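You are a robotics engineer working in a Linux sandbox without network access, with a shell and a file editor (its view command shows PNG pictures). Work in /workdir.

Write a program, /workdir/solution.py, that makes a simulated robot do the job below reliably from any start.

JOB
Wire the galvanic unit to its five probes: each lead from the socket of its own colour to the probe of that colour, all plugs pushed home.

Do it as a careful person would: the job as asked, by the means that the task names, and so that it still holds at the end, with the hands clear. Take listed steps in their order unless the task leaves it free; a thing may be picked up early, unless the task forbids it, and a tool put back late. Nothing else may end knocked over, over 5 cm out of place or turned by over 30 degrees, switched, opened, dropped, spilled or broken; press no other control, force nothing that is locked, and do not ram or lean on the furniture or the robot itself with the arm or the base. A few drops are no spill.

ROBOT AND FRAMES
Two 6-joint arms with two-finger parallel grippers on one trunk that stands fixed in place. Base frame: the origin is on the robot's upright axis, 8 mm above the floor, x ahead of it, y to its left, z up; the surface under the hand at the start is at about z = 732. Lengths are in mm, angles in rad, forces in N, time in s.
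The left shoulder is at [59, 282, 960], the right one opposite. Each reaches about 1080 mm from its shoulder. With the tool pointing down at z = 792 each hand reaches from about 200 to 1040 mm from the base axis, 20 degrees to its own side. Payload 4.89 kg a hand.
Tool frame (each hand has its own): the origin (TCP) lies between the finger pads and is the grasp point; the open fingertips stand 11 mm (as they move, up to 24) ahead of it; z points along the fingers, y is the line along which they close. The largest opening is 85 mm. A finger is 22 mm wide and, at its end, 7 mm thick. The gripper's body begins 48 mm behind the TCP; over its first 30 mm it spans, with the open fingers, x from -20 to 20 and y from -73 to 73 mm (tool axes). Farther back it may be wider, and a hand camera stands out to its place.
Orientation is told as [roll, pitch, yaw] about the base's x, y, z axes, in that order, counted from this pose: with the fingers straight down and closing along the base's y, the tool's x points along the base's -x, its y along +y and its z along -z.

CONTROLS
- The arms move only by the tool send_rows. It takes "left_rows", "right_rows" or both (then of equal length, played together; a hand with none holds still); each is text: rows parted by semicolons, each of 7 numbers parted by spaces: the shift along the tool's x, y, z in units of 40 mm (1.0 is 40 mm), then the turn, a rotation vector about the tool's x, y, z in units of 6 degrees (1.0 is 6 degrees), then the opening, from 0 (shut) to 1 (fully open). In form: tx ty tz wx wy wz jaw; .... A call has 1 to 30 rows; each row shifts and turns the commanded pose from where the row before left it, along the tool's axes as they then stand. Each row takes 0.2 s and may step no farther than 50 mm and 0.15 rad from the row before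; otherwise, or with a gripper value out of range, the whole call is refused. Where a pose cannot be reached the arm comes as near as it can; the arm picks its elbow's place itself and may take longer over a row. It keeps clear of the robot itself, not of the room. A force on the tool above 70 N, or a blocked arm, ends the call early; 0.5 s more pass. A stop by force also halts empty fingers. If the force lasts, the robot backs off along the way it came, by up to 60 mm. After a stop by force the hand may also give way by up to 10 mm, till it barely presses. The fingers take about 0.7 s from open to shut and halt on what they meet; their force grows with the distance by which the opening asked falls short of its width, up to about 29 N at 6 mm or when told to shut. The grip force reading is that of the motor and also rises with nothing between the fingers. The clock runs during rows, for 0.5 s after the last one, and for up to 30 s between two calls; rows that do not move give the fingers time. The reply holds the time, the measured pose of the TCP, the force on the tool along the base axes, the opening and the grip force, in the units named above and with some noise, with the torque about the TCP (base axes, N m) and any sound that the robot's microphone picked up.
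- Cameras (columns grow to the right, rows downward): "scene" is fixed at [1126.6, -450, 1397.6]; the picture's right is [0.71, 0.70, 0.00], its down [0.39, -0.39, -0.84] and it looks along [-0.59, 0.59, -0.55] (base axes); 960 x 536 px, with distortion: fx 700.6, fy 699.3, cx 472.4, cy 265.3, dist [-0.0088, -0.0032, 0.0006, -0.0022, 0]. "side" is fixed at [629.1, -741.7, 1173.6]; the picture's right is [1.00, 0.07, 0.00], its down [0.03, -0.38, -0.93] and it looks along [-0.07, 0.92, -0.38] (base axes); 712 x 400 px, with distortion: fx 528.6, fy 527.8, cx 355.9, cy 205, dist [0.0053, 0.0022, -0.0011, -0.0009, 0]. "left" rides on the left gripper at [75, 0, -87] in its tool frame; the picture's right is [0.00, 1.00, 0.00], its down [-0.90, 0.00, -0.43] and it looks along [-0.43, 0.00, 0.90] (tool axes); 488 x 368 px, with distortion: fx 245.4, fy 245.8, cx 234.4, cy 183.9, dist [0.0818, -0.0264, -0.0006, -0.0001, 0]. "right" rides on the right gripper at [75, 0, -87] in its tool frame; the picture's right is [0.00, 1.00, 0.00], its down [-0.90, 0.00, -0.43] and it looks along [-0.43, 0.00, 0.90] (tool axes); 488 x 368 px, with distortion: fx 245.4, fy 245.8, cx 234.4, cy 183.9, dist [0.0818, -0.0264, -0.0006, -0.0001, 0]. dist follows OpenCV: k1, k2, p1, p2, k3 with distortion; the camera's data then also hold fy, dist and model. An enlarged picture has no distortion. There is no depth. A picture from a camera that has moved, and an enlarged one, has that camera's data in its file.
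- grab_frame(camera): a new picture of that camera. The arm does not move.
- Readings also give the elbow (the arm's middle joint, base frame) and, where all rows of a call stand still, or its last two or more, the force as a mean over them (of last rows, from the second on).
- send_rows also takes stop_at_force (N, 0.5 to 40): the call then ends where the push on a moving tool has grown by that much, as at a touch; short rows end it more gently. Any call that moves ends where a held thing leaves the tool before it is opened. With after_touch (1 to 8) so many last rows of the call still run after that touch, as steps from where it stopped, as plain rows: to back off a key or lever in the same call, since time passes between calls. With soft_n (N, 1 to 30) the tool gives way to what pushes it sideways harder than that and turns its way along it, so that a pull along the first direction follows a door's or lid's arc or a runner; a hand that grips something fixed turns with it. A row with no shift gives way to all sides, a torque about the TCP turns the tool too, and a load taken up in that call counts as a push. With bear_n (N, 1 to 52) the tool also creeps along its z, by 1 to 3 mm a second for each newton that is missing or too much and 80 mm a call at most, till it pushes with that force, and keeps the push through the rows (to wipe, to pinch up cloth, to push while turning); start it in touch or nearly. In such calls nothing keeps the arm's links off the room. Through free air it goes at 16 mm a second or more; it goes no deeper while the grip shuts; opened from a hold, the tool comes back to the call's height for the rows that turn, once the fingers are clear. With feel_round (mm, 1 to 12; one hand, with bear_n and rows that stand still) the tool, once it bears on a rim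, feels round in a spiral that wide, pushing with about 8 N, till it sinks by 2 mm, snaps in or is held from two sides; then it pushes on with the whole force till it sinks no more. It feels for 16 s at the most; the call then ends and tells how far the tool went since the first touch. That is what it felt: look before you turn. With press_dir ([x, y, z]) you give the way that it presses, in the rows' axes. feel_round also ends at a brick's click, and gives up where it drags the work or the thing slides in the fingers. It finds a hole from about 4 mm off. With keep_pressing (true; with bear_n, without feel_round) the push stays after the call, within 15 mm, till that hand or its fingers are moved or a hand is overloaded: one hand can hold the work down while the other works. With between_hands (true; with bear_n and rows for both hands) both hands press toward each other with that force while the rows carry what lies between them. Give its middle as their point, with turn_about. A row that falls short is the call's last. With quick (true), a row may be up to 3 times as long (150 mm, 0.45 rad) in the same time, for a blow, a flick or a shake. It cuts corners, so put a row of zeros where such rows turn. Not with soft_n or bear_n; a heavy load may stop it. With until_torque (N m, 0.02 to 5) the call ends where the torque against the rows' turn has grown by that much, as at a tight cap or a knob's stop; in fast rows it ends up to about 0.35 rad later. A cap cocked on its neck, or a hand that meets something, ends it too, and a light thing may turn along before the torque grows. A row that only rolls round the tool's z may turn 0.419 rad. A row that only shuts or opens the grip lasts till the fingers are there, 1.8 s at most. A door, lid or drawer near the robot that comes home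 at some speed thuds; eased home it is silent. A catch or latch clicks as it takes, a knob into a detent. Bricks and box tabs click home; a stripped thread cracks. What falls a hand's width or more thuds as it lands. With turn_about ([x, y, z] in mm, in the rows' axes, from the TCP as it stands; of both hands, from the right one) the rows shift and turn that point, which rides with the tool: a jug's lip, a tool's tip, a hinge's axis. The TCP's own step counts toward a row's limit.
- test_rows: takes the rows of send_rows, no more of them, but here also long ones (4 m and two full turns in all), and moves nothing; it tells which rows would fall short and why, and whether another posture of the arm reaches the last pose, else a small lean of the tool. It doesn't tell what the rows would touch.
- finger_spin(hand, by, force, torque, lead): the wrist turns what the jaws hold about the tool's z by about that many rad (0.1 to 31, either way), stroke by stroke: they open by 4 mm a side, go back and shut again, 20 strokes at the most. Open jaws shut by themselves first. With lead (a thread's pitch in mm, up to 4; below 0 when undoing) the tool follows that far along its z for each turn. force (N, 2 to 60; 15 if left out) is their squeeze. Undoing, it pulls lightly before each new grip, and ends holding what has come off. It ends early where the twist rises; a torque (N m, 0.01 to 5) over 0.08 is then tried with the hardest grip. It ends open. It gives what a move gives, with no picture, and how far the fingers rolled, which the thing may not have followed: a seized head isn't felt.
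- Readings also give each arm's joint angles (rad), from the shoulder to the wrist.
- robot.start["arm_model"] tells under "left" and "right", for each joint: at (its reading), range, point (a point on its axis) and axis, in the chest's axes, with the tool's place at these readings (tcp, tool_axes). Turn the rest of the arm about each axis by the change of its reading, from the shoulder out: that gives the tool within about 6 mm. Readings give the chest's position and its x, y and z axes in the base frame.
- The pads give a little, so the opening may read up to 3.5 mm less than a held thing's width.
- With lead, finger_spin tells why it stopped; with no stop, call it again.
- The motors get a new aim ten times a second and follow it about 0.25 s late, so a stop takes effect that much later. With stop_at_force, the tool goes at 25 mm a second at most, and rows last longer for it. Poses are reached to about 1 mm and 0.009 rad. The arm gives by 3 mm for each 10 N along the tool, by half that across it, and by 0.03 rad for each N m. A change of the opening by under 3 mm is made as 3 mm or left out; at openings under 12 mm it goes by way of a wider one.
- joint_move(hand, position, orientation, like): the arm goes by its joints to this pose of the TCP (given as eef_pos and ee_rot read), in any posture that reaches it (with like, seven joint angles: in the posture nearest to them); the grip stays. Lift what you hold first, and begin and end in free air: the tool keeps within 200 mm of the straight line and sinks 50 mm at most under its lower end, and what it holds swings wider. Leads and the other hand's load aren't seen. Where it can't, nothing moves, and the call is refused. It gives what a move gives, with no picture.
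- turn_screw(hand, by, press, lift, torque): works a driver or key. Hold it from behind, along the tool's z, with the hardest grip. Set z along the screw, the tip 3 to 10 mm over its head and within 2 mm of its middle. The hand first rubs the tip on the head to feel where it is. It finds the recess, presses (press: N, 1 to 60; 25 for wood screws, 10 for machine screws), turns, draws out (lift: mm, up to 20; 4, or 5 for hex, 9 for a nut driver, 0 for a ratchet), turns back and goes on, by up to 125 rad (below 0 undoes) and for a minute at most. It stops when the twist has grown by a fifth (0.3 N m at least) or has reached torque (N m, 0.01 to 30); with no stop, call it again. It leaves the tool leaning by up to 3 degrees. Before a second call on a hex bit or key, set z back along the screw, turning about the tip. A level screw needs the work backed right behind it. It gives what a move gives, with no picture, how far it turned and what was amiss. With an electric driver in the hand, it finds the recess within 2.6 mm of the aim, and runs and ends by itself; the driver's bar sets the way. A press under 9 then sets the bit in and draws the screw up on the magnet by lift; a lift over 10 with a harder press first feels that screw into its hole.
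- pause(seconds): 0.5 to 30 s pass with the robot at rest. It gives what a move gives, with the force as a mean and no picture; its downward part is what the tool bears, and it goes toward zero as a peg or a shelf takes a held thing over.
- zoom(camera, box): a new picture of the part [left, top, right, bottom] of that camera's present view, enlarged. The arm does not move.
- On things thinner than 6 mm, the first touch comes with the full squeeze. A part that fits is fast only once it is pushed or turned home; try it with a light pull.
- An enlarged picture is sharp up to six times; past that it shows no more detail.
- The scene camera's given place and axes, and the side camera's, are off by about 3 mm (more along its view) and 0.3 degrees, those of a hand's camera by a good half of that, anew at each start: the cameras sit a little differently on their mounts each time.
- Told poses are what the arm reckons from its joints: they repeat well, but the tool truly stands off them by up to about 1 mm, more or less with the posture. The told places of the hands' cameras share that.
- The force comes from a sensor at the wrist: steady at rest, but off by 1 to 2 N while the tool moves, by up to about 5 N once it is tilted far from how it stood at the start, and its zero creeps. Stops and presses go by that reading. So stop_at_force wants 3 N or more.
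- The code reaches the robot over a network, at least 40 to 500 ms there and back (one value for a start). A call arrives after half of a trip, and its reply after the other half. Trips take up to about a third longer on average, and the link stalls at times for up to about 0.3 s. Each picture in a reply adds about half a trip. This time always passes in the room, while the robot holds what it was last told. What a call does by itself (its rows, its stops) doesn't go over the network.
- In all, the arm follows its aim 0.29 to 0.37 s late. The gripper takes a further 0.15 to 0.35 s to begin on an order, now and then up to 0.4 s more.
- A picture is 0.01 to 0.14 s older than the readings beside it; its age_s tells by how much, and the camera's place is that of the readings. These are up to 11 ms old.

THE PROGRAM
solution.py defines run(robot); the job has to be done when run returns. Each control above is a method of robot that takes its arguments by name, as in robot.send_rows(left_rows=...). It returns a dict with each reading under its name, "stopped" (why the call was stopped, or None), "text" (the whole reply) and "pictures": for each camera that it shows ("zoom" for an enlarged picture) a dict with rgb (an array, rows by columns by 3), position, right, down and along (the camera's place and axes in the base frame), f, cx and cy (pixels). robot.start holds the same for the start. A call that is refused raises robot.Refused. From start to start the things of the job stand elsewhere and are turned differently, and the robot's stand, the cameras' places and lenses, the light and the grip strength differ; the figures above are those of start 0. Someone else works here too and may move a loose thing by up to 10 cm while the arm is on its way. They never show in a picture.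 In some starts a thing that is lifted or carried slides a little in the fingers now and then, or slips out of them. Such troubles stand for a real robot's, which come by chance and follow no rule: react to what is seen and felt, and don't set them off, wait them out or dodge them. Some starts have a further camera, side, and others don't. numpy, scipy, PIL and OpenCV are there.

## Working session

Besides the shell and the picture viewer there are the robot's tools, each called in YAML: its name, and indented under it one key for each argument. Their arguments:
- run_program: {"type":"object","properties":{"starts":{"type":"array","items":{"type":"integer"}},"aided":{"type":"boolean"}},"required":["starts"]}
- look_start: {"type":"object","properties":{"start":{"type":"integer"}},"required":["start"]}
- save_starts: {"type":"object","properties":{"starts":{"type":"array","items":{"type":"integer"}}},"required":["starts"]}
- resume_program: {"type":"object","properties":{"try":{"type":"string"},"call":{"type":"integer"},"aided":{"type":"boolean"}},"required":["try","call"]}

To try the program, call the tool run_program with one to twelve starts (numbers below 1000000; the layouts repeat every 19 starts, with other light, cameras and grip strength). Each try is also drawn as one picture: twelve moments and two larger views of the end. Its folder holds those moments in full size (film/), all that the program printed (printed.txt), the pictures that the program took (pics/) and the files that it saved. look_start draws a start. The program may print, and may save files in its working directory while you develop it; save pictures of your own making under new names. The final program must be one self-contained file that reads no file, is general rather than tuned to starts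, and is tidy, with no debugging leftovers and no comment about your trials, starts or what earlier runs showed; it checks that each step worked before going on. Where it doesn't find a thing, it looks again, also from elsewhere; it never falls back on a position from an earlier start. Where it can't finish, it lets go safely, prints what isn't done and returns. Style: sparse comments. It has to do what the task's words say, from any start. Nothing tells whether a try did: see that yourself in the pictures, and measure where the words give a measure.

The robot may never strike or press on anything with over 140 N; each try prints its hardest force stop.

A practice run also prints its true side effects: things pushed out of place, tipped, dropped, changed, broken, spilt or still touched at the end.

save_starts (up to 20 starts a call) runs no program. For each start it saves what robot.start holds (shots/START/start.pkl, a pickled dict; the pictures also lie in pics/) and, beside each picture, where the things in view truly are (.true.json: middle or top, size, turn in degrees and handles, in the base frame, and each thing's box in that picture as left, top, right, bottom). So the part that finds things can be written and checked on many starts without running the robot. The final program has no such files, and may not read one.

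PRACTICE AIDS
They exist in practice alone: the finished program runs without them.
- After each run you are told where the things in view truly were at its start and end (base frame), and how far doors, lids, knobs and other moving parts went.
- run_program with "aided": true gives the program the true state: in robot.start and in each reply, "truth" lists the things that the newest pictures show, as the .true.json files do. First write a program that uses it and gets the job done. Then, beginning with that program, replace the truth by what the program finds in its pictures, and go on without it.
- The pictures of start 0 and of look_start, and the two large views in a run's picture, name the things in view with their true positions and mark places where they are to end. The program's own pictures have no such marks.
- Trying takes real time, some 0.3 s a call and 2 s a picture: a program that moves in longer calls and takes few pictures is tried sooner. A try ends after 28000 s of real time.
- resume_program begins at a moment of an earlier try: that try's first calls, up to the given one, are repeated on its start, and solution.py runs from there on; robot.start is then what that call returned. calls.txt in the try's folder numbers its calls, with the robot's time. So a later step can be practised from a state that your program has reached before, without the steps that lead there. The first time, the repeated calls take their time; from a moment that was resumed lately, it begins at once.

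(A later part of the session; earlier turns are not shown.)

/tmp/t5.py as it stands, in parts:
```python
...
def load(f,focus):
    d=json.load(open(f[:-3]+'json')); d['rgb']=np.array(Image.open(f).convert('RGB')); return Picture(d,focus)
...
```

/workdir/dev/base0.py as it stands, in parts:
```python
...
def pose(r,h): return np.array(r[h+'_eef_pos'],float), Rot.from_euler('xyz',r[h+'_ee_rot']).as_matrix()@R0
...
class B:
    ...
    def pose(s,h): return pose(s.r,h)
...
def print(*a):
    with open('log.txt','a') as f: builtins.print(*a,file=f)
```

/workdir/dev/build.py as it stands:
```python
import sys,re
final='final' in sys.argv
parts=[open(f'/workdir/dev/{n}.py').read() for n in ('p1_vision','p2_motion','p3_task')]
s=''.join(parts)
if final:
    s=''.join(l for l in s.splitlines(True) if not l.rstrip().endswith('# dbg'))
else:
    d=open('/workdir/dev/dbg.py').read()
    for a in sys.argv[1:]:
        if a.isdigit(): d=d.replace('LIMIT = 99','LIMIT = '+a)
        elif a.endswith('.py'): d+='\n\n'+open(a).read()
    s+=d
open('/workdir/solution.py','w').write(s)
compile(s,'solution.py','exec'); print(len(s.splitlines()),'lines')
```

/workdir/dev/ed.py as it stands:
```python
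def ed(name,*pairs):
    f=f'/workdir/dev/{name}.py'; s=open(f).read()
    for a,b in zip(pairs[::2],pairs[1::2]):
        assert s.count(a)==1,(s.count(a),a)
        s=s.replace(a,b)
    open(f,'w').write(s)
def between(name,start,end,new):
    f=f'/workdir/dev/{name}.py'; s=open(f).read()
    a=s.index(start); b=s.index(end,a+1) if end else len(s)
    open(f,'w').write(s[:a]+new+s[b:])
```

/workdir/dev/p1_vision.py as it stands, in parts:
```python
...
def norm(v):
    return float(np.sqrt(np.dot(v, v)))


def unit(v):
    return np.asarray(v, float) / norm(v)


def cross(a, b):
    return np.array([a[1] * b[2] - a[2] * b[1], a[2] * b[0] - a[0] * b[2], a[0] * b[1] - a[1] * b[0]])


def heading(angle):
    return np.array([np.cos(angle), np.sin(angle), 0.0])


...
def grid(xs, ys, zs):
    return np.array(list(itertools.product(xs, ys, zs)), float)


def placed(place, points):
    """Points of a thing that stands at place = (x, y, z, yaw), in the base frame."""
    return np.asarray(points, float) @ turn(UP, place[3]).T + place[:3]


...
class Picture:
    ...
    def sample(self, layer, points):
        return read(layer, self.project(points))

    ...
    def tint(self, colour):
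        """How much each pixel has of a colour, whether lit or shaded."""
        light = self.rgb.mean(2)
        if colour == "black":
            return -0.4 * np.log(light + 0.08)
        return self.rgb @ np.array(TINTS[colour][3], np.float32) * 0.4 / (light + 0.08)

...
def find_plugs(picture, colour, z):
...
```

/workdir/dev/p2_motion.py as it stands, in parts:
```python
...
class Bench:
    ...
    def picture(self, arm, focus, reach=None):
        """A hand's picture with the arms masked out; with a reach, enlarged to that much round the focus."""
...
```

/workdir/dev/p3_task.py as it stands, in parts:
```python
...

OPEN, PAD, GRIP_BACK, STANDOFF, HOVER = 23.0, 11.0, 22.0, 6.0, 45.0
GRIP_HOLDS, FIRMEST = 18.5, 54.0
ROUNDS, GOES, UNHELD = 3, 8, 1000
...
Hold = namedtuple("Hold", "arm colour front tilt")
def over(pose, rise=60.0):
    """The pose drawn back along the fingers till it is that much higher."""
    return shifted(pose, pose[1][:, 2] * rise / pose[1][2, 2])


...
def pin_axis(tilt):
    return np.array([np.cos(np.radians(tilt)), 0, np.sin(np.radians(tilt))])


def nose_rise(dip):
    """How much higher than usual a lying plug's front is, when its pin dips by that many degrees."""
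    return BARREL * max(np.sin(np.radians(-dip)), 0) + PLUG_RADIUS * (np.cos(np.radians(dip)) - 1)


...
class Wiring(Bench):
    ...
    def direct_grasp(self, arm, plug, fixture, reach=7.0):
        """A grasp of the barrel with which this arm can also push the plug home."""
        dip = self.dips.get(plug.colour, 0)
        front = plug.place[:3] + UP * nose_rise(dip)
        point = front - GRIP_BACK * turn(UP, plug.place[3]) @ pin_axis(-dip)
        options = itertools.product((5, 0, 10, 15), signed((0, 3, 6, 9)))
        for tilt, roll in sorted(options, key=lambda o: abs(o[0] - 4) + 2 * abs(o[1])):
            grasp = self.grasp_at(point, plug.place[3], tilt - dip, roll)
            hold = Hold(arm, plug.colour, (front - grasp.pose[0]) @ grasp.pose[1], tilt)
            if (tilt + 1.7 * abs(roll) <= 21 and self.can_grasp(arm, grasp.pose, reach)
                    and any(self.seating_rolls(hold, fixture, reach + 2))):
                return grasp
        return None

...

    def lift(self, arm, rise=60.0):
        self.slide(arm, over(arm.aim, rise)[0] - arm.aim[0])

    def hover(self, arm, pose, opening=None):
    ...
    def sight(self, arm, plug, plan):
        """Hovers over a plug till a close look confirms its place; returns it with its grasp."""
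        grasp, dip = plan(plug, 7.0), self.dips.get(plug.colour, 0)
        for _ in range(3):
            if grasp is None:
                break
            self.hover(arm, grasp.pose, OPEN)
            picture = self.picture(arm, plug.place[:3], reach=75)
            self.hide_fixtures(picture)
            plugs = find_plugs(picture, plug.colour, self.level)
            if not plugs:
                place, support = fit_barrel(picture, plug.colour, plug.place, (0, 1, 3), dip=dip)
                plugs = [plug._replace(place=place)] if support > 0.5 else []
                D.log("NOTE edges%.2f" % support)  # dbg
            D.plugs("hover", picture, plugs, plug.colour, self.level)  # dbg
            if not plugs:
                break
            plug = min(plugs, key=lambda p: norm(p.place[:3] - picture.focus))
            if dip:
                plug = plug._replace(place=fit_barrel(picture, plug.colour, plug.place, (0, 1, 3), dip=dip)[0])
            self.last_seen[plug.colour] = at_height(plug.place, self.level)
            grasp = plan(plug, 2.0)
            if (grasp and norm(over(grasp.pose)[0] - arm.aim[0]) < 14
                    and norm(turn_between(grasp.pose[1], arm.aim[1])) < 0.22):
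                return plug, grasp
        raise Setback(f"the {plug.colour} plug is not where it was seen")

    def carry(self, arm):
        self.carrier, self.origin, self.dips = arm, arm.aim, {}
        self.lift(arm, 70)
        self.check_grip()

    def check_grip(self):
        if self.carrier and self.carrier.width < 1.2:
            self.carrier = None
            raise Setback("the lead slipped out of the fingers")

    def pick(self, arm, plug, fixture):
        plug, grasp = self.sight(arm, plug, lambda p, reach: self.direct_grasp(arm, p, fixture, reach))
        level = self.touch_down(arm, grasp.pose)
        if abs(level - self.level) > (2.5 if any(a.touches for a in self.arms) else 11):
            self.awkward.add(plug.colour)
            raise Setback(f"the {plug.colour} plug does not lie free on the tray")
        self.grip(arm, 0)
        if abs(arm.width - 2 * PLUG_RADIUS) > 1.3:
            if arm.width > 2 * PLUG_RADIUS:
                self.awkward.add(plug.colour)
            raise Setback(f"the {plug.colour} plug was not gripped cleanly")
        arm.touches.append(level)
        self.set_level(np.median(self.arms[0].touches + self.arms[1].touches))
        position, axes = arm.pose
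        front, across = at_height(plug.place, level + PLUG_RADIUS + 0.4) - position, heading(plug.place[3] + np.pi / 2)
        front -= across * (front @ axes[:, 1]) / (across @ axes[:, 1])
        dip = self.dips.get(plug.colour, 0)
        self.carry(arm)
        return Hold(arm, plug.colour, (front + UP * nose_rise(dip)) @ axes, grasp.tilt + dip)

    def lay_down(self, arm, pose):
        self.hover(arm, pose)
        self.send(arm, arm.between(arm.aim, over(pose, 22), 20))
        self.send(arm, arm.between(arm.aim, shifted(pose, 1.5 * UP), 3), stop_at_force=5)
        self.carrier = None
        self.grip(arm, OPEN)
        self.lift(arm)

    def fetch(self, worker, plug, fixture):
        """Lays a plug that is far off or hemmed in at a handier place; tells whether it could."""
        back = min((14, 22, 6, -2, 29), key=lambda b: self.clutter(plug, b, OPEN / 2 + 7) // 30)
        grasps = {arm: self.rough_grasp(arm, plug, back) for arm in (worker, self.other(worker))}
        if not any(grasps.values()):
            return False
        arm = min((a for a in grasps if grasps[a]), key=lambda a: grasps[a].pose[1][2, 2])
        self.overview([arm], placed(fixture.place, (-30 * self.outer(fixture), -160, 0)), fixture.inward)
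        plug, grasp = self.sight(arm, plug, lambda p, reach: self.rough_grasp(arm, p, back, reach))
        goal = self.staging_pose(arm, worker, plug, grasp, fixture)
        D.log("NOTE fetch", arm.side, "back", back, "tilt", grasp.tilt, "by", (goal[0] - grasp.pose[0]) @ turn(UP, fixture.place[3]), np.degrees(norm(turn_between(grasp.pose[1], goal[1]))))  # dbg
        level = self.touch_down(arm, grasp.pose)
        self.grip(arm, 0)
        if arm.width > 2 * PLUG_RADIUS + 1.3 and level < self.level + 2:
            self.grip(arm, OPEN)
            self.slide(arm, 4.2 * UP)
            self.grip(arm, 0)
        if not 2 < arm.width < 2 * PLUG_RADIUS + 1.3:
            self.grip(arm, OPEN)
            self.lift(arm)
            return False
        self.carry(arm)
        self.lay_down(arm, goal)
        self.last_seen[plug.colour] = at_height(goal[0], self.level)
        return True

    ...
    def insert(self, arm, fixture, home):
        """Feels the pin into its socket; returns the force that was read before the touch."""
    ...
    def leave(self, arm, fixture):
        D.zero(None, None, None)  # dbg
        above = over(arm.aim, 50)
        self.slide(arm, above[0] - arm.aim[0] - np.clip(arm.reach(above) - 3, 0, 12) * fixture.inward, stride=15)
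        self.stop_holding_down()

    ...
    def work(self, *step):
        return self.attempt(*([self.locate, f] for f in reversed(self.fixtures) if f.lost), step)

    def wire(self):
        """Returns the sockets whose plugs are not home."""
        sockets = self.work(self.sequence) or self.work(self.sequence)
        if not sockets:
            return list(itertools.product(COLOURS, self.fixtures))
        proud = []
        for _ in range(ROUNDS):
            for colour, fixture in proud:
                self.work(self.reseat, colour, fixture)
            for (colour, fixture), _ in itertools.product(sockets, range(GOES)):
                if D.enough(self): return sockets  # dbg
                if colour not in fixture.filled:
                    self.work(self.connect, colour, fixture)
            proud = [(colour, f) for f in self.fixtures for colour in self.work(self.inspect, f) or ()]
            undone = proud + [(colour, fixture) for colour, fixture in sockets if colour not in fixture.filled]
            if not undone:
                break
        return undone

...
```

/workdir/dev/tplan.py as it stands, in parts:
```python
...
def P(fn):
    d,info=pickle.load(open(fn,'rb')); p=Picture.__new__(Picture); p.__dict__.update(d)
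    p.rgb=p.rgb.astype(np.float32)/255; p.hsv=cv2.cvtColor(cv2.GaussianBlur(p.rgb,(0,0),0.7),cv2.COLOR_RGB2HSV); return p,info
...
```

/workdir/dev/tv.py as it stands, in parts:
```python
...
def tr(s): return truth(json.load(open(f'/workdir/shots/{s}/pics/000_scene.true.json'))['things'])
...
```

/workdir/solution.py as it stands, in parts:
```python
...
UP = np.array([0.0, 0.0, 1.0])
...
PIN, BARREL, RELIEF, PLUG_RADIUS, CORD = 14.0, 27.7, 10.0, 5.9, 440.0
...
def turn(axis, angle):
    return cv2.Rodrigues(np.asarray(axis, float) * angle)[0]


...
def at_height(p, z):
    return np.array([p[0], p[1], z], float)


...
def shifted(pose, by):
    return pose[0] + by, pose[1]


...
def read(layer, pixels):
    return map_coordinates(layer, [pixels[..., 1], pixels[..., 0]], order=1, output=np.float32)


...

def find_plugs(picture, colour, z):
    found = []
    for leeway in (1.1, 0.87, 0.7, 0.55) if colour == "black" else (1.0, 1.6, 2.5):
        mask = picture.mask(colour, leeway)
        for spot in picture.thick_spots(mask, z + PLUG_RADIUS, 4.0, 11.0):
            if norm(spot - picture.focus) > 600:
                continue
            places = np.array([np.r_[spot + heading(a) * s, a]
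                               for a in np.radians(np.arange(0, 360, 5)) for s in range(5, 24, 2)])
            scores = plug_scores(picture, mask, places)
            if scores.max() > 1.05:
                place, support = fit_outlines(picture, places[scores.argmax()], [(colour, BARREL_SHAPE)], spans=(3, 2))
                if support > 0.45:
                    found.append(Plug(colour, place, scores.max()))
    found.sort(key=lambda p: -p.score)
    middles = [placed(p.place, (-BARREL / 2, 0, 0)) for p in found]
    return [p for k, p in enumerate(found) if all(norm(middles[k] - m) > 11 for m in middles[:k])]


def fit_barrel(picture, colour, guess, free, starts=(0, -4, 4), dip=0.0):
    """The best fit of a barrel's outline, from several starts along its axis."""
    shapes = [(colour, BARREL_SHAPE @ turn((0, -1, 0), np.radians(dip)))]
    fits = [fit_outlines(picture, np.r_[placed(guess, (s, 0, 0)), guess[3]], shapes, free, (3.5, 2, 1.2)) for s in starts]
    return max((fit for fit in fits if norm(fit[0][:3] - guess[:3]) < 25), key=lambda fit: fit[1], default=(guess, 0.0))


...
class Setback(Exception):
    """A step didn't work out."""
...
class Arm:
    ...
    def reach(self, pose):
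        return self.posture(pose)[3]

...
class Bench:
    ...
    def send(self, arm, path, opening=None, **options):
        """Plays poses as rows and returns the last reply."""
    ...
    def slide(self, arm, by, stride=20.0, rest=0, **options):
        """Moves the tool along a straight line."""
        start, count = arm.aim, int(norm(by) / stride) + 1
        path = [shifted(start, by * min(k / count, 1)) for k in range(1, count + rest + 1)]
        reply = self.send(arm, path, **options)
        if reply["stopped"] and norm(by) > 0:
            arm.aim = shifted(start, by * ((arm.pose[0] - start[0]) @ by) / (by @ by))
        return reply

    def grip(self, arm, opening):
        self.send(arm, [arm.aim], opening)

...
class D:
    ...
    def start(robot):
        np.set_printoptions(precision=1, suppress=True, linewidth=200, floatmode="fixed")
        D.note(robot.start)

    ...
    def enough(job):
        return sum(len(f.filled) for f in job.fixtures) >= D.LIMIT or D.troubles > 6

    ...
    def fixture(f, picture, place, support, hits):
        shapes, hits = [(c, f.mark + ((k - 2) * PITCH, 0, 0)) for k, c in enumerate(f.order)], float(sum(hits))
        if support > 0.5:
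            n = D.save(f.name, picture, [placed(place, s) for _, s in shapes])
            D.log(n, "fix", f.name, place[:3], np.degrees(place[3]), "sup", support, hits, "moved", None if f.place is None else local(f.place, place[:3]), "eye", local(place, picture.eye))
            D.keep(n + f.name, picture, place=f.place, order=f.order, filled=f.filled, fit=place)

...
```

View /tmp/m.png

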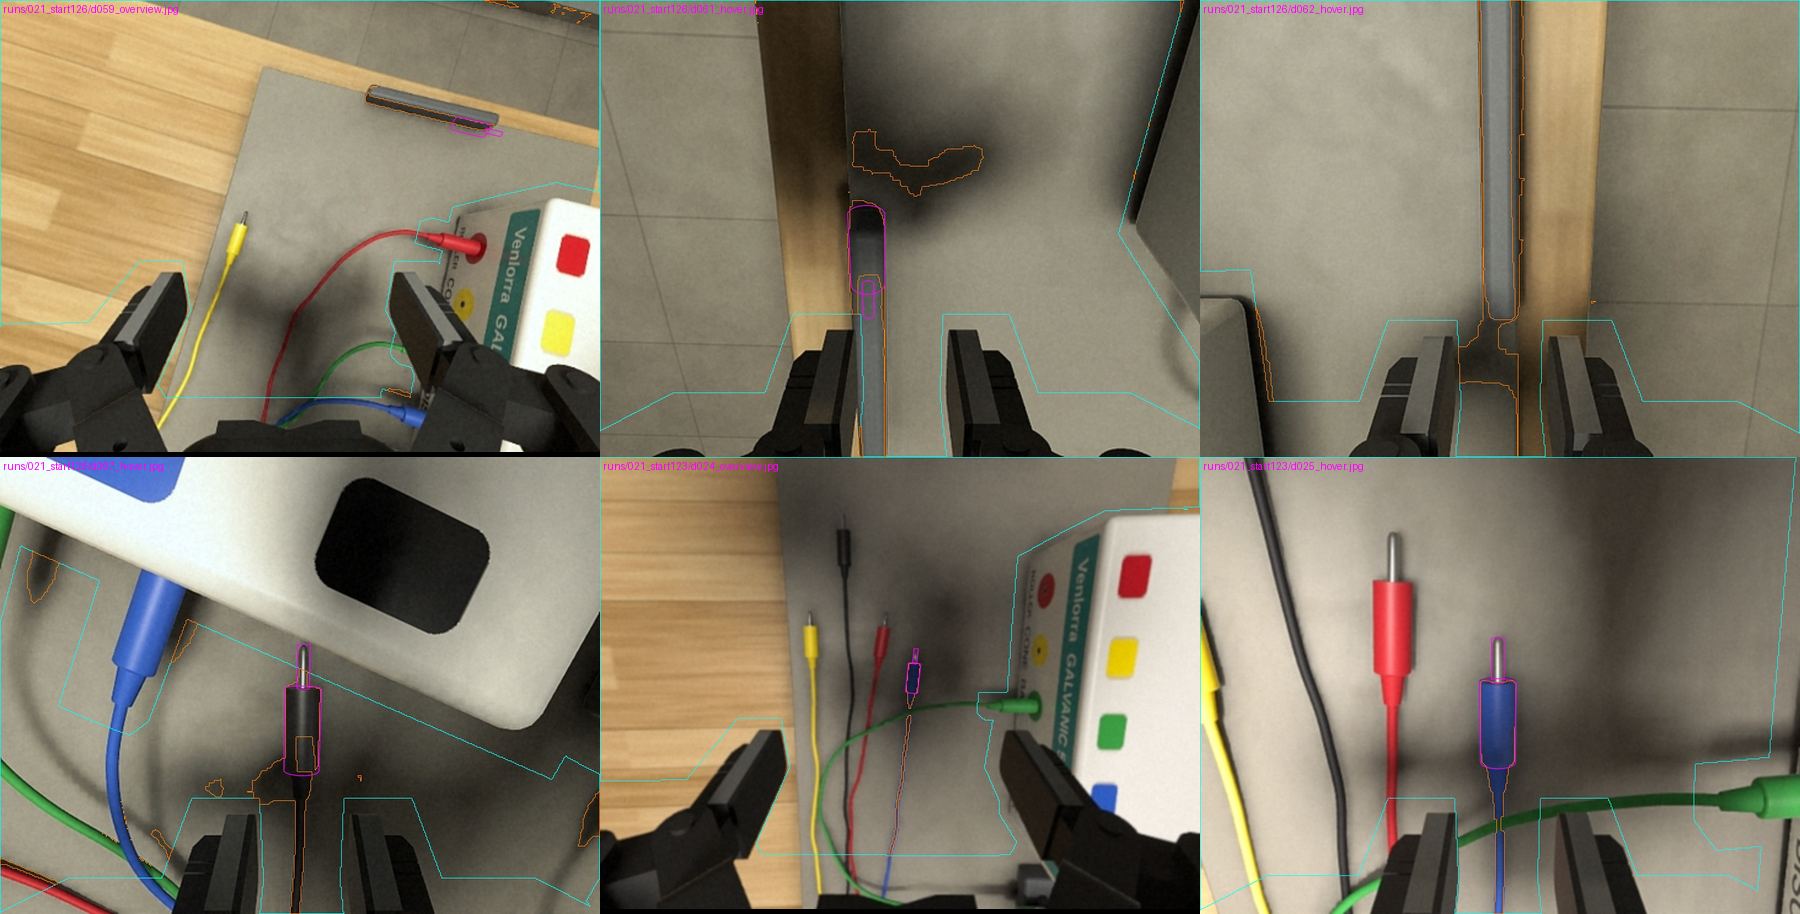

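```bash
cd /workdir; cat > /tmp/t6.py <<'E'
import sys,json,glob; sys.path.insert(0,'/workdir/dev')
from tplan import *
np.set_printoptions(precision=2,suppress=True)
def bar(picture,colour,place):
    across=unit(cross(heading(place[3]),place[:3]-picture.eye))
    out=[]
    for along in ((8,16,24,32),(-42,-50,-58,-66)):
        axis=placed(place,grid(along,[0],[0]))
        t=picture.sample(picture.tint(colour),axis[:,None]+np.array([-9,-4,4,9])[:,None]*across)
        out.append(np.median(np.minimum(t[:,1]-t[:,0],t[:,2]-t[:,3])))
    return out
R=[]
for f in sorted(glob.glob('/workdir/runs/0[12][0-9]*/d*over*.pkl')):
    d,info=pickle.load(open(f,'rb'))
    if info['colour']!='black' or not info['plugs']: continue
    p,info=P(f)
    for c,place,score in [x[:3] for x in info['plugs']]:
        b=bar(p,c,place); R.append((max(b),np.array(b),round(float(score),2),f[14:]))
R.sort(key=lambda r:-r[0]); print(len(R))
for r in R[:14]: print(*r[1:])
print(); R.sort(key=lambda r:r[2])
for r in R[:14]: print(*r[1:])
E
python3 /tmp/t6.py; grep -n "last_seen\|self.dips\|awkward" dev/p3_task.py
```

```text
202
[-0.03  0.2 ] 1.08 015_start59/d058hover.pkl
[-0.02  0.1 ] 1.5 021_start122/d050hover.pkl
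[-0.02  0.09] 1.5 021_start112/d049hover.pkl
[-0.02  0.08] 1.5 010_start27/d050hover.pkl
[-0.02  0.08] 1.5 010_start21/d050hover.pkl
[-0.02  0.08] 1.5 021_start115/d049hover.pkl
[-0.03  0.08] 1.5 019_start102/d081hover.pkl
[-0.03  0.08] 1.5 019_start108/d065hover.pkl
[-0.02  0.08] 1.5 015_start46/d056hover.pkl
[-0.02  0.08] 1.5 021_start117/d049hover.pkl
[-0.04  0.07] 1.5 010_start34/d048hover.pkl
[-0.03  0.07] 1.5 010_start31/d054hover.pkl
[-0.02  0.07] 1.5 019_start101/d056hover.pkl
[-0.02  0.07] 1.5 010_start20/d049hover.pkl

[0.   0.05] 1.06 021_start126/d059overview.pkl
[-0.03  0.2 ] 1.08 015_start59/d058hover.pkl
[-0.  0.] 1.09 014_start40/d120hover.pkl
[-0.01 -0.01] 1.1 014_start40/d127hover.pkl
[-0.02  0.05] 1.12 016_start100/d049hover.pkl
[-0.03  0.01] 1.26 021_start126/d067hover.pkl
[0.01 0.03] 1.3 019_start105/d071hover.pkl
[-0.03  0.06] 1.32 019_start106/d068hover.pkl
[-0.02  0.01] 1.35 019_start102/d070overview.pkl
[-0.05 -0.05] 1.35 021_start126/d061hover.pkl
[-0.02  0.07] 1.38 021_start114/d049hover.pkl
[-0.01 -0.02] 1.39 021_start111/d056hover.pkl
[-0.02  0.02] 1.44 019_start102/d085overview.pkl
[-0.03  0.02] 1.44 016_start27/d044hover.pkl
52:        self.cords, self.unseen, self.last_seen, self.dips = {}, None, {}, {}
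53:        self.awkward = set()
126:        if colour in self.last_seen:
127:            yield self.last_seen.pop(colour)
193:        dip = self.dips.get(plug.colour, 0)
326:        grasp, dip = plan(plug, 7.0), self.dips.get(plug.colour, 0)
344:            self.last_seen[plug.colour] = at_height(plug.place, self.level)
352:        self.carrier, self.origin, self.dips = arm, arm.aim, {}
365:            self.awkward.add(plug.colour)
370:                self.awkward.add(plug.colour)
377:        dip = self.dips.get(plug.colour, 0)
412:        self.last_seen[plug.colour] = at_height(goal[0], self.level)
436:                self.last_seen[colour] = at_height(goal[0], self.level)
522:            self.dips[hold.colour] = np.degrees(np.arcsin(-self.origin[1][2] @ pin_axis(hold.tilt + dip)))
618:        tolerated = np.inf if colour in self.last_seen else 45
621:        if (plug is None or colour in self.awkward or not self.direct_grasp(arm, plug, fixture)
623:            self.awkward.discard(colour)
640:        del self.last_seen[colour]
```

```bash
cd /workdir; cat > /tmp/t7.py <<'E'
import sys,json,glob; sys.path.insert(0,'/workdir/dev')
from tplan import *
np.set_printoptions(precision=2,suppress=True)
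def feats(picture,colour,place):
    across=unit(cross(heading(place[3]),place[:3]-picture.eye)); T=picture.tint(colour)
    def S(along,aside): return picture.sample(T,placed(place,grid(along,[0],[0]))[:,None]+np.array(aside,float)[:,None]*across)
    b=S(np.linspace(-24,-4,6),(-9,-4,4,9)); barrel=np.median(np.minimum(b[:,1]-b[:,0],b[:,2]-b[:,3]))
    t=S((-40,-44,-48,-52,-56),np.arange(-8,9)); cord=np.median(np.minimum(t[:,4:-4]-t[:,:-8],t[:,4:-4]-t[:,8:]).max(1))
    f=S((-3,4),(-4,4)); front=(f[0]-f[1]).min()
    return np.array([barrel,cord,front])
R=[]; part=int(sys.argv[1])
for f in sorted(glob.glob('/workdir/runs/0[12][0-9]*/d*over*.pkl'))[part::2]:
    d,info=pickle.load(open(f,'rb'))
    if info['colour']!='black' and 'hover' in f: continue
    p,info=P(f); O,u,v,_=tr(int(f.split('start')[1].split('/')[0])%19)
    for c,place,score in find_plugs(p,'black',info['level']):
        if norm(place[:3]-p.focus)<240: R.append((feats(p,c,place),round(float(score),2),f[14:],round((place[:3]-O)@u),round((place[:3]-O)@v)))
pickle.dump(R,open('/tmp/R%d.pkl'%part,'wb'))
E
python3 /tmp/t7.py 0 & python3 /tmp/t7.py 1; wait; python3 - <<'E'
import pickle,numpy as np
np.set_printoptions(precision=2,suppress=True)
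R=pickle.load(open('/tmp/R0.pkl','rb'))+pickle.load(open('/tmp/R1.pkl','rb')); print(len(R))
for r in sorted(R,key=lambda r:r[0][1])[:45]: print(*r)
print()
for r in sorted(R,key=lambda r:r[0][1])[45:]:
    if r[1]<1.25: print(*r)
E
```

```text
504
[0.16 0.02 0.03] 1.35 021_start126/d061hover.pkl -172 -440
[ 0.18  0.02 -0.31] 1.12 021_start126/d072overview.pkl -52 -110
[0.16 0.04 0.04] 1.15 015_start59/d096overview.pkl -89 -76
[0.15 0.05 0.01] 1.16 019_start107/d078overview.pkl -178 -186
[0.05 0.05 0.27] 1.07 015_start59/d079overview.pkl -95 -52
[0.05 0.05 0.01] 1.12 021_start111/d078overview.pkl -1 -138
[ 0.12  0.09 -0.03] 1.05 019_start103/d063overview.pkl -186 -183
[0.13 0.09 0.05] 1.19 010_start21/d055overview.pkl -174 -73
[0.29 0.16 0.39] 1.5 015_start59/d061hover.pkl -239 -195
[0.25 0.19 0.18] 1.49 021_start114/d006overview.pkl -447 -216
[0.05 0.19 0.04] 1.06 021_start126/d059overview.pkl -195 -428
[0.28 0.21 0.25] 1.5 021_start114/d048overview.pkl -415 -217
[ 0.12  0.21 -0.08] 1.09 021_start118/d054overview.pkl -180 -179
[ 0.19  0.21 -0.05] 1.07 015_start59/d096overview.pkl 7 -12
[0.28 0.22 0.23] 1.5 021_start118/d030overview.pkl -444 -217
[0.25 0.22 0.19] 1.5 021_start114/d030overview.pkl -447 -216
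[0.24 0.22 0.2 ] 1.5 021_start114/d024overview.pkl -446 -216
[0.27 0.22 0.23] 1.5 021_start118/d024overview.pkl -445 -217
[ 0.13  0.23 -0.05] 1.15 010_start20/d054overview.pkl -184 -178
[0.24 0.23 0.29] 1.5 019_start104/d061hover.pkl -911 -196
[0.26 0.23 0.23] 1.5 021_start118/d006overview.pkl -445 -217
[0.11 0.23 0.02] 1.13 016_start100/d054overview.pkl -187 -169
[0.32 0.23 0.64] 1.5 014_start40/d043overview.pkl 67 -215
[ 0.14  0.23 -0.06] 1.13 016_start91/d054overview.pkl -131 -198
[0.36 0.23 0.38] 1.41 014_start52/d074overview.pkl 297 466
[0.3  0.23 0.37] 1.46 019_start107/d064hover.pkl 114 -169
[0.11 0.23 0.24] 1.5 021_start115/d049hover.pkl -413 -215
[0.1  0.24 0.07] 1.1 010_start34/d053overview.pkl -188 -173
[0.29 0.24 0.19] 1.5 010_start28/d030overview.pkl -936 -168
[0.32 0.24 0.31] 1.5 019_start108/d042overview.pkl 64 -214
[0.28 0.24 0.25] 1.5 019_start103/d006overview.pkl -449 -216
[0.29 0.24 0.3 ] 1.48 021_start126/d018overview.pkl -33 138
[0.31 0.24 0.38] 1.46 019_start108/d061overview.pkl -413 -217
[0.13 0.24 0.04] 1.13 021_start115/d054overview.pkl -188 -171
[0.35 0.24 0.34] 1.49 019_start107/d041overview.pkl 66 -214
[0.3  0.24 0.33] 1.5 019_start108/d021overview.pkl 65 -214
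[0.21 0.24 0.23] 1.5 015_start46/d031overview.pkl -443 -212
[0.3  0.24 0.23] 1.5 010_start21/d031overview.pkl -202 190
[0.29 0.24 0.29] 1.5 021_start126/d048overview.pkl -33 137
[0.3  0.24 0.26] 1.5 021_start118/d048overview.pkl -411 -219
[0.31 0.25 0.33] 1.5 019_start105/d080overview.pkl -410 -213
[0.28 0.25 0.23] 1.5 019_start103/d027overview.pkl -449 -216
[0.31 0.25 0.37] 1.5 019_start102/d080overview.pkl -412 -218
[0.29 0.25 0.28] 1.49 019_start104/d075overview.pkl -911 -196
[0.29 0.25 0.33] 1.5 021_start126/d024overview.pkl -33 138

[0.18 0.25 0.01] 1.24 021_start112/d054overview.pkl -184 -186
[0.11 0.26 0.18] 1.07 015_start59/d067overview.pkl -95 -52
[ 0.14  0.26 -0.06] 1.16 021_start125/d054overview.pkl -188 -171
[0.13 0.26 0.02] 1.21 015_start46/d061overview.pkl -183 -175
[ 0.15  0.26 -0.05] 1.11 019_start101/d062overview.pkl -186 -177
[0.02 0.27 0.3 ] 1.09 014_start40/d120hover.pkl -226 -191
[0.1  0.28 0.28] 1.12 016_start100/d049hover.pkl -413 -215
[0.11 0.28 0.08] 1.22 021_start117/d054overview.pkl -190 -170
[0.02 0.3  0.28] 1.1 014_start40/d127hover.pkl -224 -190
[ 0.13  0.38 -0.02] 1.08 015_start59/d058hover.pkl -358 -209
```

```bash
cd /workdir; python3 - <<'E'
import pickle,numpy as np
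np.set_printoptions(precision=2,suppress=True)
R=pickle.load(open('/tmp/R0.pkl','rb'))+pickle.load(open('/tmp/R1.pkl','rb'))
for r in sorted([r for r in R if r[1]>1.24],key=lambda r:r[0][2])[:10]: print(*r)
E
cd dev; cat > /tmp/e.py <<'E'
from ed import *
ed('p1_vision',
'''def find_plugs(picture, colour, z):
''','''def stands_out(picture, place):
    """Whether a dark patch has a sharp front and a thin cord behind, unlike a shadow or a handle."""
    across, dark = unit(cross(heading(place[3]), place[:3] - picture.eye)), picture.tint("black")
    axis = placed(place, grid((4, -3, -40, -44, -48, -52, -56), [0], [0]))
    rows = picture.sample(dark, axis[:, None] + np.arange(-8, 9)[:, None] * across)
    cord = rows[2:, 4:-4] - np.maximum(rows[2:, :-8], rows[2:, 8:])
    return (rows[1] - rows[0])[[4, -5]].min() > 0.08 and np.median(cord.max(1)) > 0.08


def find_plugs(picture, colour, z):
''',
'''                if support > 0.45:
''','''                if support > 0.45 and (colour != "black" or stands_out(picture, place)):
''')
ed('p2_motion',
'''        if reply["stopped"] and norm(by) > 0:
            arm.aim = shifted(start, by * ((arm.pose[0] - start[0]) @ by) / (by @ by))
''','''        if "left the tool" in reply["text"]:
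            reply = self.send(arm, [p for p in path[:-1] if (p[0] - arm.pose[0]) @ by > 0] + path[-1:], **options)
        if reply["stopped"] and norm(by) > 0:
            arm.aim = shifted(start, by * ((arm.pose[0] - start[0]) @ by) / (by @ by))
''')
ed('p3_task',
'''        self.cords, self.unseen, self.last_seen, self.dips = {}, None, {}, {}
        self.awkward = set()
''','''        self.cords, self.unseen = {}, None
        self.forget_plug()

    def forget_plug(self):
        """Clears what is known of the plug at hand: where it was laid, how it dips, and if it is hard to take."""
        self.laid_at, self.dip, self.awkward = None, 0, False
''',
'''        if colour in self.last_seen:
            yield self.last_seen.pop(colour)
''','''        if self.laid_at is not None:
            yield self.laid_at
''',
'''        dip = self.dips.get(plug.colour, 0)
        front = plug.place[:3] + UP * nose_rise(dip)
        point = front - GRIP_BACK * turn(UP, plug.place[3]) @ pin_axis(-dip)
''','''        front = plug.place[:3] + UP * nose_rise(self.dip)
        point = front - GRIP_BACK * turn(UP, plug.place[3]) @ pin_axis(-self.dip)
''','plug.place[3], tilt - dip, roll)','plug.place[3], tilt - self.dip, roll)',
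'grasp, dip = plan(plug, 7.0), self.dips.get(plug.colour, 0)','grasp = plan(plug, 7.0)',
'''                place, support = fit_barrel(picture, plug.colour, plug.place, (0, 1, 3), dip=dip)
''','''                place, support = fit_barrel(picture, plug.colour, plug.place, (0, 1, 3), dip=self.dip)
''',
'''            if dip:
                plug = plug._replace(place=fit_barrel(picture, plug.colour, plug.place, (0, 1, 3), dip=dip)[0])
            self.last_seen[plug.colour] = at_height(plug.place, self.level)
''','''            if self.dip:
                plug = plug._replace(place=fit_barrel(picture, plug.colour, plug.place, (0, 1, 3), dip=self.dip)[0])
''',
'''        self.carrier, self.origin, self.dips = arm, arm.aim, {}
        self.lift(arm, 70)
        self.check_grip()
''','''        self.carrier, self.origin = arm, arm.aim
        self.forget_plug()
        if self.lift(arm, 70, stop_at_force=12)["stopped"] and arm.width > EMPTY:
            self.slide(arm, self.origin[0] - arm.aim[0], stop_at_force=5)
            self.carrier = None
            raise Setback("what the fingers took does not come free")
        self.check_grip()
''',
'''    def lift(self, arm, rise=60.0):
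        self.slide(arm, over(arm.aim, rise)[0] - arm.aim[0])
''','''    def lift(self, arm, rise=60.0, **options):
        return self.slide(arm, over(arm.aim, rise)[0] - arm.aim[0], **options)
''',
'''            self.awkward.add(plug.colour)
            raise Setback(f"the {plug.colour} plug does not lie''','''            self.awkward = True
            raise Setback(f"the {plug.colour} plug does not lie''',
'''            if arm.width > 2 * PLUG_RADIUS:
                self.awkward.add(plug.colour)
''','''            self.awkward = arm.width > 2 * PLUG_RADIUS
''',
'''        dip = self.dips.get(plug.colour, 0)
        self.carry(arm)
        return Hold(arm, plug.colour, (front + UP * nose_rise(dip)) @ axes, grasp.tilt + dip)
''','''        hold = Hold(arm, plug.colour, (front + UP * nose_rise(self.dip)) @ axes, grasp.tilt + self.dip)
        self.carry(arm)
        return hold
''',
'''        self.lay_down(arm, goal)
        self.last_seen[plug.colour] = at_height(goal[0], self.level)
''','''        self.lay_down(arm, goal)
''',
'''                self.last_seen[colour] = at_height(goal[0], self.level)
''','',
'''stop_at_force=5)
        self.carrier = None
        self.grip(arm, OPEN)
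''','''stop_at_force=5)
        self.carrier, self.laid_at = None, at_height(pose[0], self.level)
        self.grip(arm, OPEN)
''',
'self.dips[hold.colour] = np.degrees','self.dip = np.degrees',
'np.inf if colour in self.last_seen else 45','45 if self.laid_at is None else np.inf',
'or colour in self.awkward or','or self.awkward or',
'self.awkward.discard(colour)','self.awkward = False',
'''        del self.last_seen[colour]
''','',
'''            self.carrier = None
            return unloaded
''','''            self.check_grip()
            self.carrier = None
            return unloaded
''',
'np.clip(arm.reach(above) - 3, 0, 12)','np.clip(1.3 * arm.reach(above) - 4, -14, 12)',
'''            for (colour, fixture), _ in itertools.product(sockets, range(GOES)):
                if D.enough(self): return sockets  # dbg
                if colour not in fixture.filled:
                    self.work(self.connect, colour, fixture)
''','''            for colour, fixture in sockets:
                self.forget_plug()
                for _ in range(GOES):
                    if D.enough(self): return sockets  # dbg
                    if colour not in fixture.filled:
                        self.work(self.connect, colour, fixture)
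''',
'OPEN, PAD, GRIP_BACK, STANDOFF, HOVER = 23.0, 11.0,','OPEN, EMPTY, PAD, GRIP_BACK, STANDOFF, HOVER = 23.0, 1.2, 11.0,')
f='/workdir/dev/p3_task.py'; s=open(f).read()
import re
s,n=re.subn(r'width ([<>]) 1\.2',r'width \1 EMPTY',s); print(n); open(f,'w').write(s)
ed('dbg','D.troubles > 6','D.troubles > 14')
E
PYTHONPATH=. python3 /tmp/e.py; cd ..; python3 dev/build.py; python3 -m pyflakes solution.py 2>&1 | head; grep -h -A1 "touch" runs/021*/log.txt | head -0; grep -h -A3 " touch " runs/021*/log.txt | grep " - [lr] [45] " | python3 -c "
import sys,re,numpy as np
print(np.sort([np.linalg.norm([float(x) for x in re.findall(r'\[([-\d. ]+)\]',l)[2].split()]) for l in sys.stdin])[-5:])"
```

```text
[ 0.38  0.39 -0.06] 1.5 019_start105/d081hover.pkl -411 -214
[ 0.29  0.4  -0.06] 1.5 019_start104/d081hover.pkl -913 -197
[ 0.38  0.38 -0.05] 1.5 019_start105/d071hover.pkl -410 -214
[ 0.27  0.3  -0.04] 1.3 019_start105/d071hover.pkl -422 -215
[ 0.38  0.4  -0.03] 1.49 019_start102/d086hover.pkl -413 -218
[ 0.39  0.39 -0.01] 1.48 019_start102/d071hover.pkl -412 -217
[0.24 0.4  0.  ] 1.5 019_start108/d062hover.pkl -414 -217
[0.1  0.41 0.01] 1.5 019_start102/d076hover.pkl -413 -217
[0.19 0.33 0.01] 1.45 019_start104/d066hover.pkl -917 -191
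[0.16 0.02 0.03] 1.35 021_start126/d061hover.pkl -172 -440
4
1632 lines
python3.13: No module named pyflakes
[1.75783958 1.80554701 2.16564078 2.18632111 2.26936114]
```

```bash
cd /workdir/dev; cat > /tmp/e.py <<'E'
from ed import *
ed('p1_vision',
'def stands_out(picture, place):','def stands_out(picture, place, score):',
'''    return (rows[1] - rows[0])[[4, -5]].min() > 0.08 and np.median(cord.max(1)) > 0.08
''','''    return np.median(cord.max(1)) > 0.08 and (score > 1.28 or (rows[1] - rows[0])[[4, -5]].min() > 0.1)
''','stands_out(picture, place)):','stands_out(picture, place, scores.max())):')
E
PYTHONPATH=. python3 /tmp/e.py; cd ..; python3 dev/build.py; cat > dev/lint.py <<'E'
import ast,builtins,sys,symtable
src=open('/workdir/solution.py').read(); top=symtable.symtable(src,'s','exec')
defined={s.get_name() for s in top.get_symbols() if s.is_assigned() or s.is_imported() or s.is_namespace()}; used=set()
def walk(t):
    for s in t.get_symbols():
        if s.is_global() and s.is_referenced():
            used.add(s.get_name())
            if s.get_name() not in defined and not hasattr(builtins,s.get_name()): print('undefined',s.get_name(),t.get_name())
    for c in t.get_children(): walk(c)
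walk(top); print('unused globals',defined-used)
tree=ast.parse(src); attrs={n.attr for n in ast.walk(tree) if isinstance(n,ast.Attribute) and isinstance(n.ctx,ast.Load)}
stored={n.attr for n in ast.walk(tree) if isinstance(n,ast.Attribute) and isinstance(n.ctx,ast.Store)}
meth={f.name for c in tree.body if isinstance(c,ast.ClassDef) for f in c.body if isinstance(f,ast.FunctionDef)}
print('unused members',(meth|stored)-attrs)
print('unknown self.',{n.attr for n in ast.walk(tree) if isinstance(n,ast.Attribute) and isinstance(n.value,ast.Name) and n.value.id=='self'}-meth-stored)
for f in ast.walk(tree):
    if isinstance(f,ast.FunctionDef):
        names=[n for n in ast.walk(f) if isinstance(n,ast.Name)]
        un=({n.id for n in names if isinstance(n.ctx,ast.Store)}|{a.arg for a in f.args.args})-{n.id for n in names if isinstance(n.ctx,ast.Load)}-{'_','self'}
        if un: print('unused in',f.name,un)
print('long',[k+1 for k,l in enumerate(src.splitlines()) if len(l)>120 and '# dbg' not in l][:40])
E
python3 dev/lint.py; python3 - <<'E'
import sys; sys.path.insert(0,'/workdir/dev')
from tplan import *
for f in ('021_start126/d061hover','021_start126/d059overview','021_start126/d067hover','021_start126/d066overview'):
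    p,i=P('/workdir/runs/'+f+'.pkl'); print(f,find_plugs(p,'black',i['level']))
E
```

```text
1632 lines
unused globals {'minimize', 'run'}
unused members {'spots'}
unknown self. set()
unused in sent {'options'}
long [432, 1047, 1057, 1237, 1389, 1454, 1576, 1577, 1580, 1582, 1592, 1606, 1612]
021_start126/d061hover []
021_start126/d059overview []
021_start126/d067hover [Plug(colour='black', place=array([771.1, -32.7, 751.1,   4.4]), score=np.float32(1.2619047))]
021_start126/d066overview [Plug(colour='black', place=array([771.1, -34.6, 751.1,   4.4]), score=np.float32(1.5))]
```

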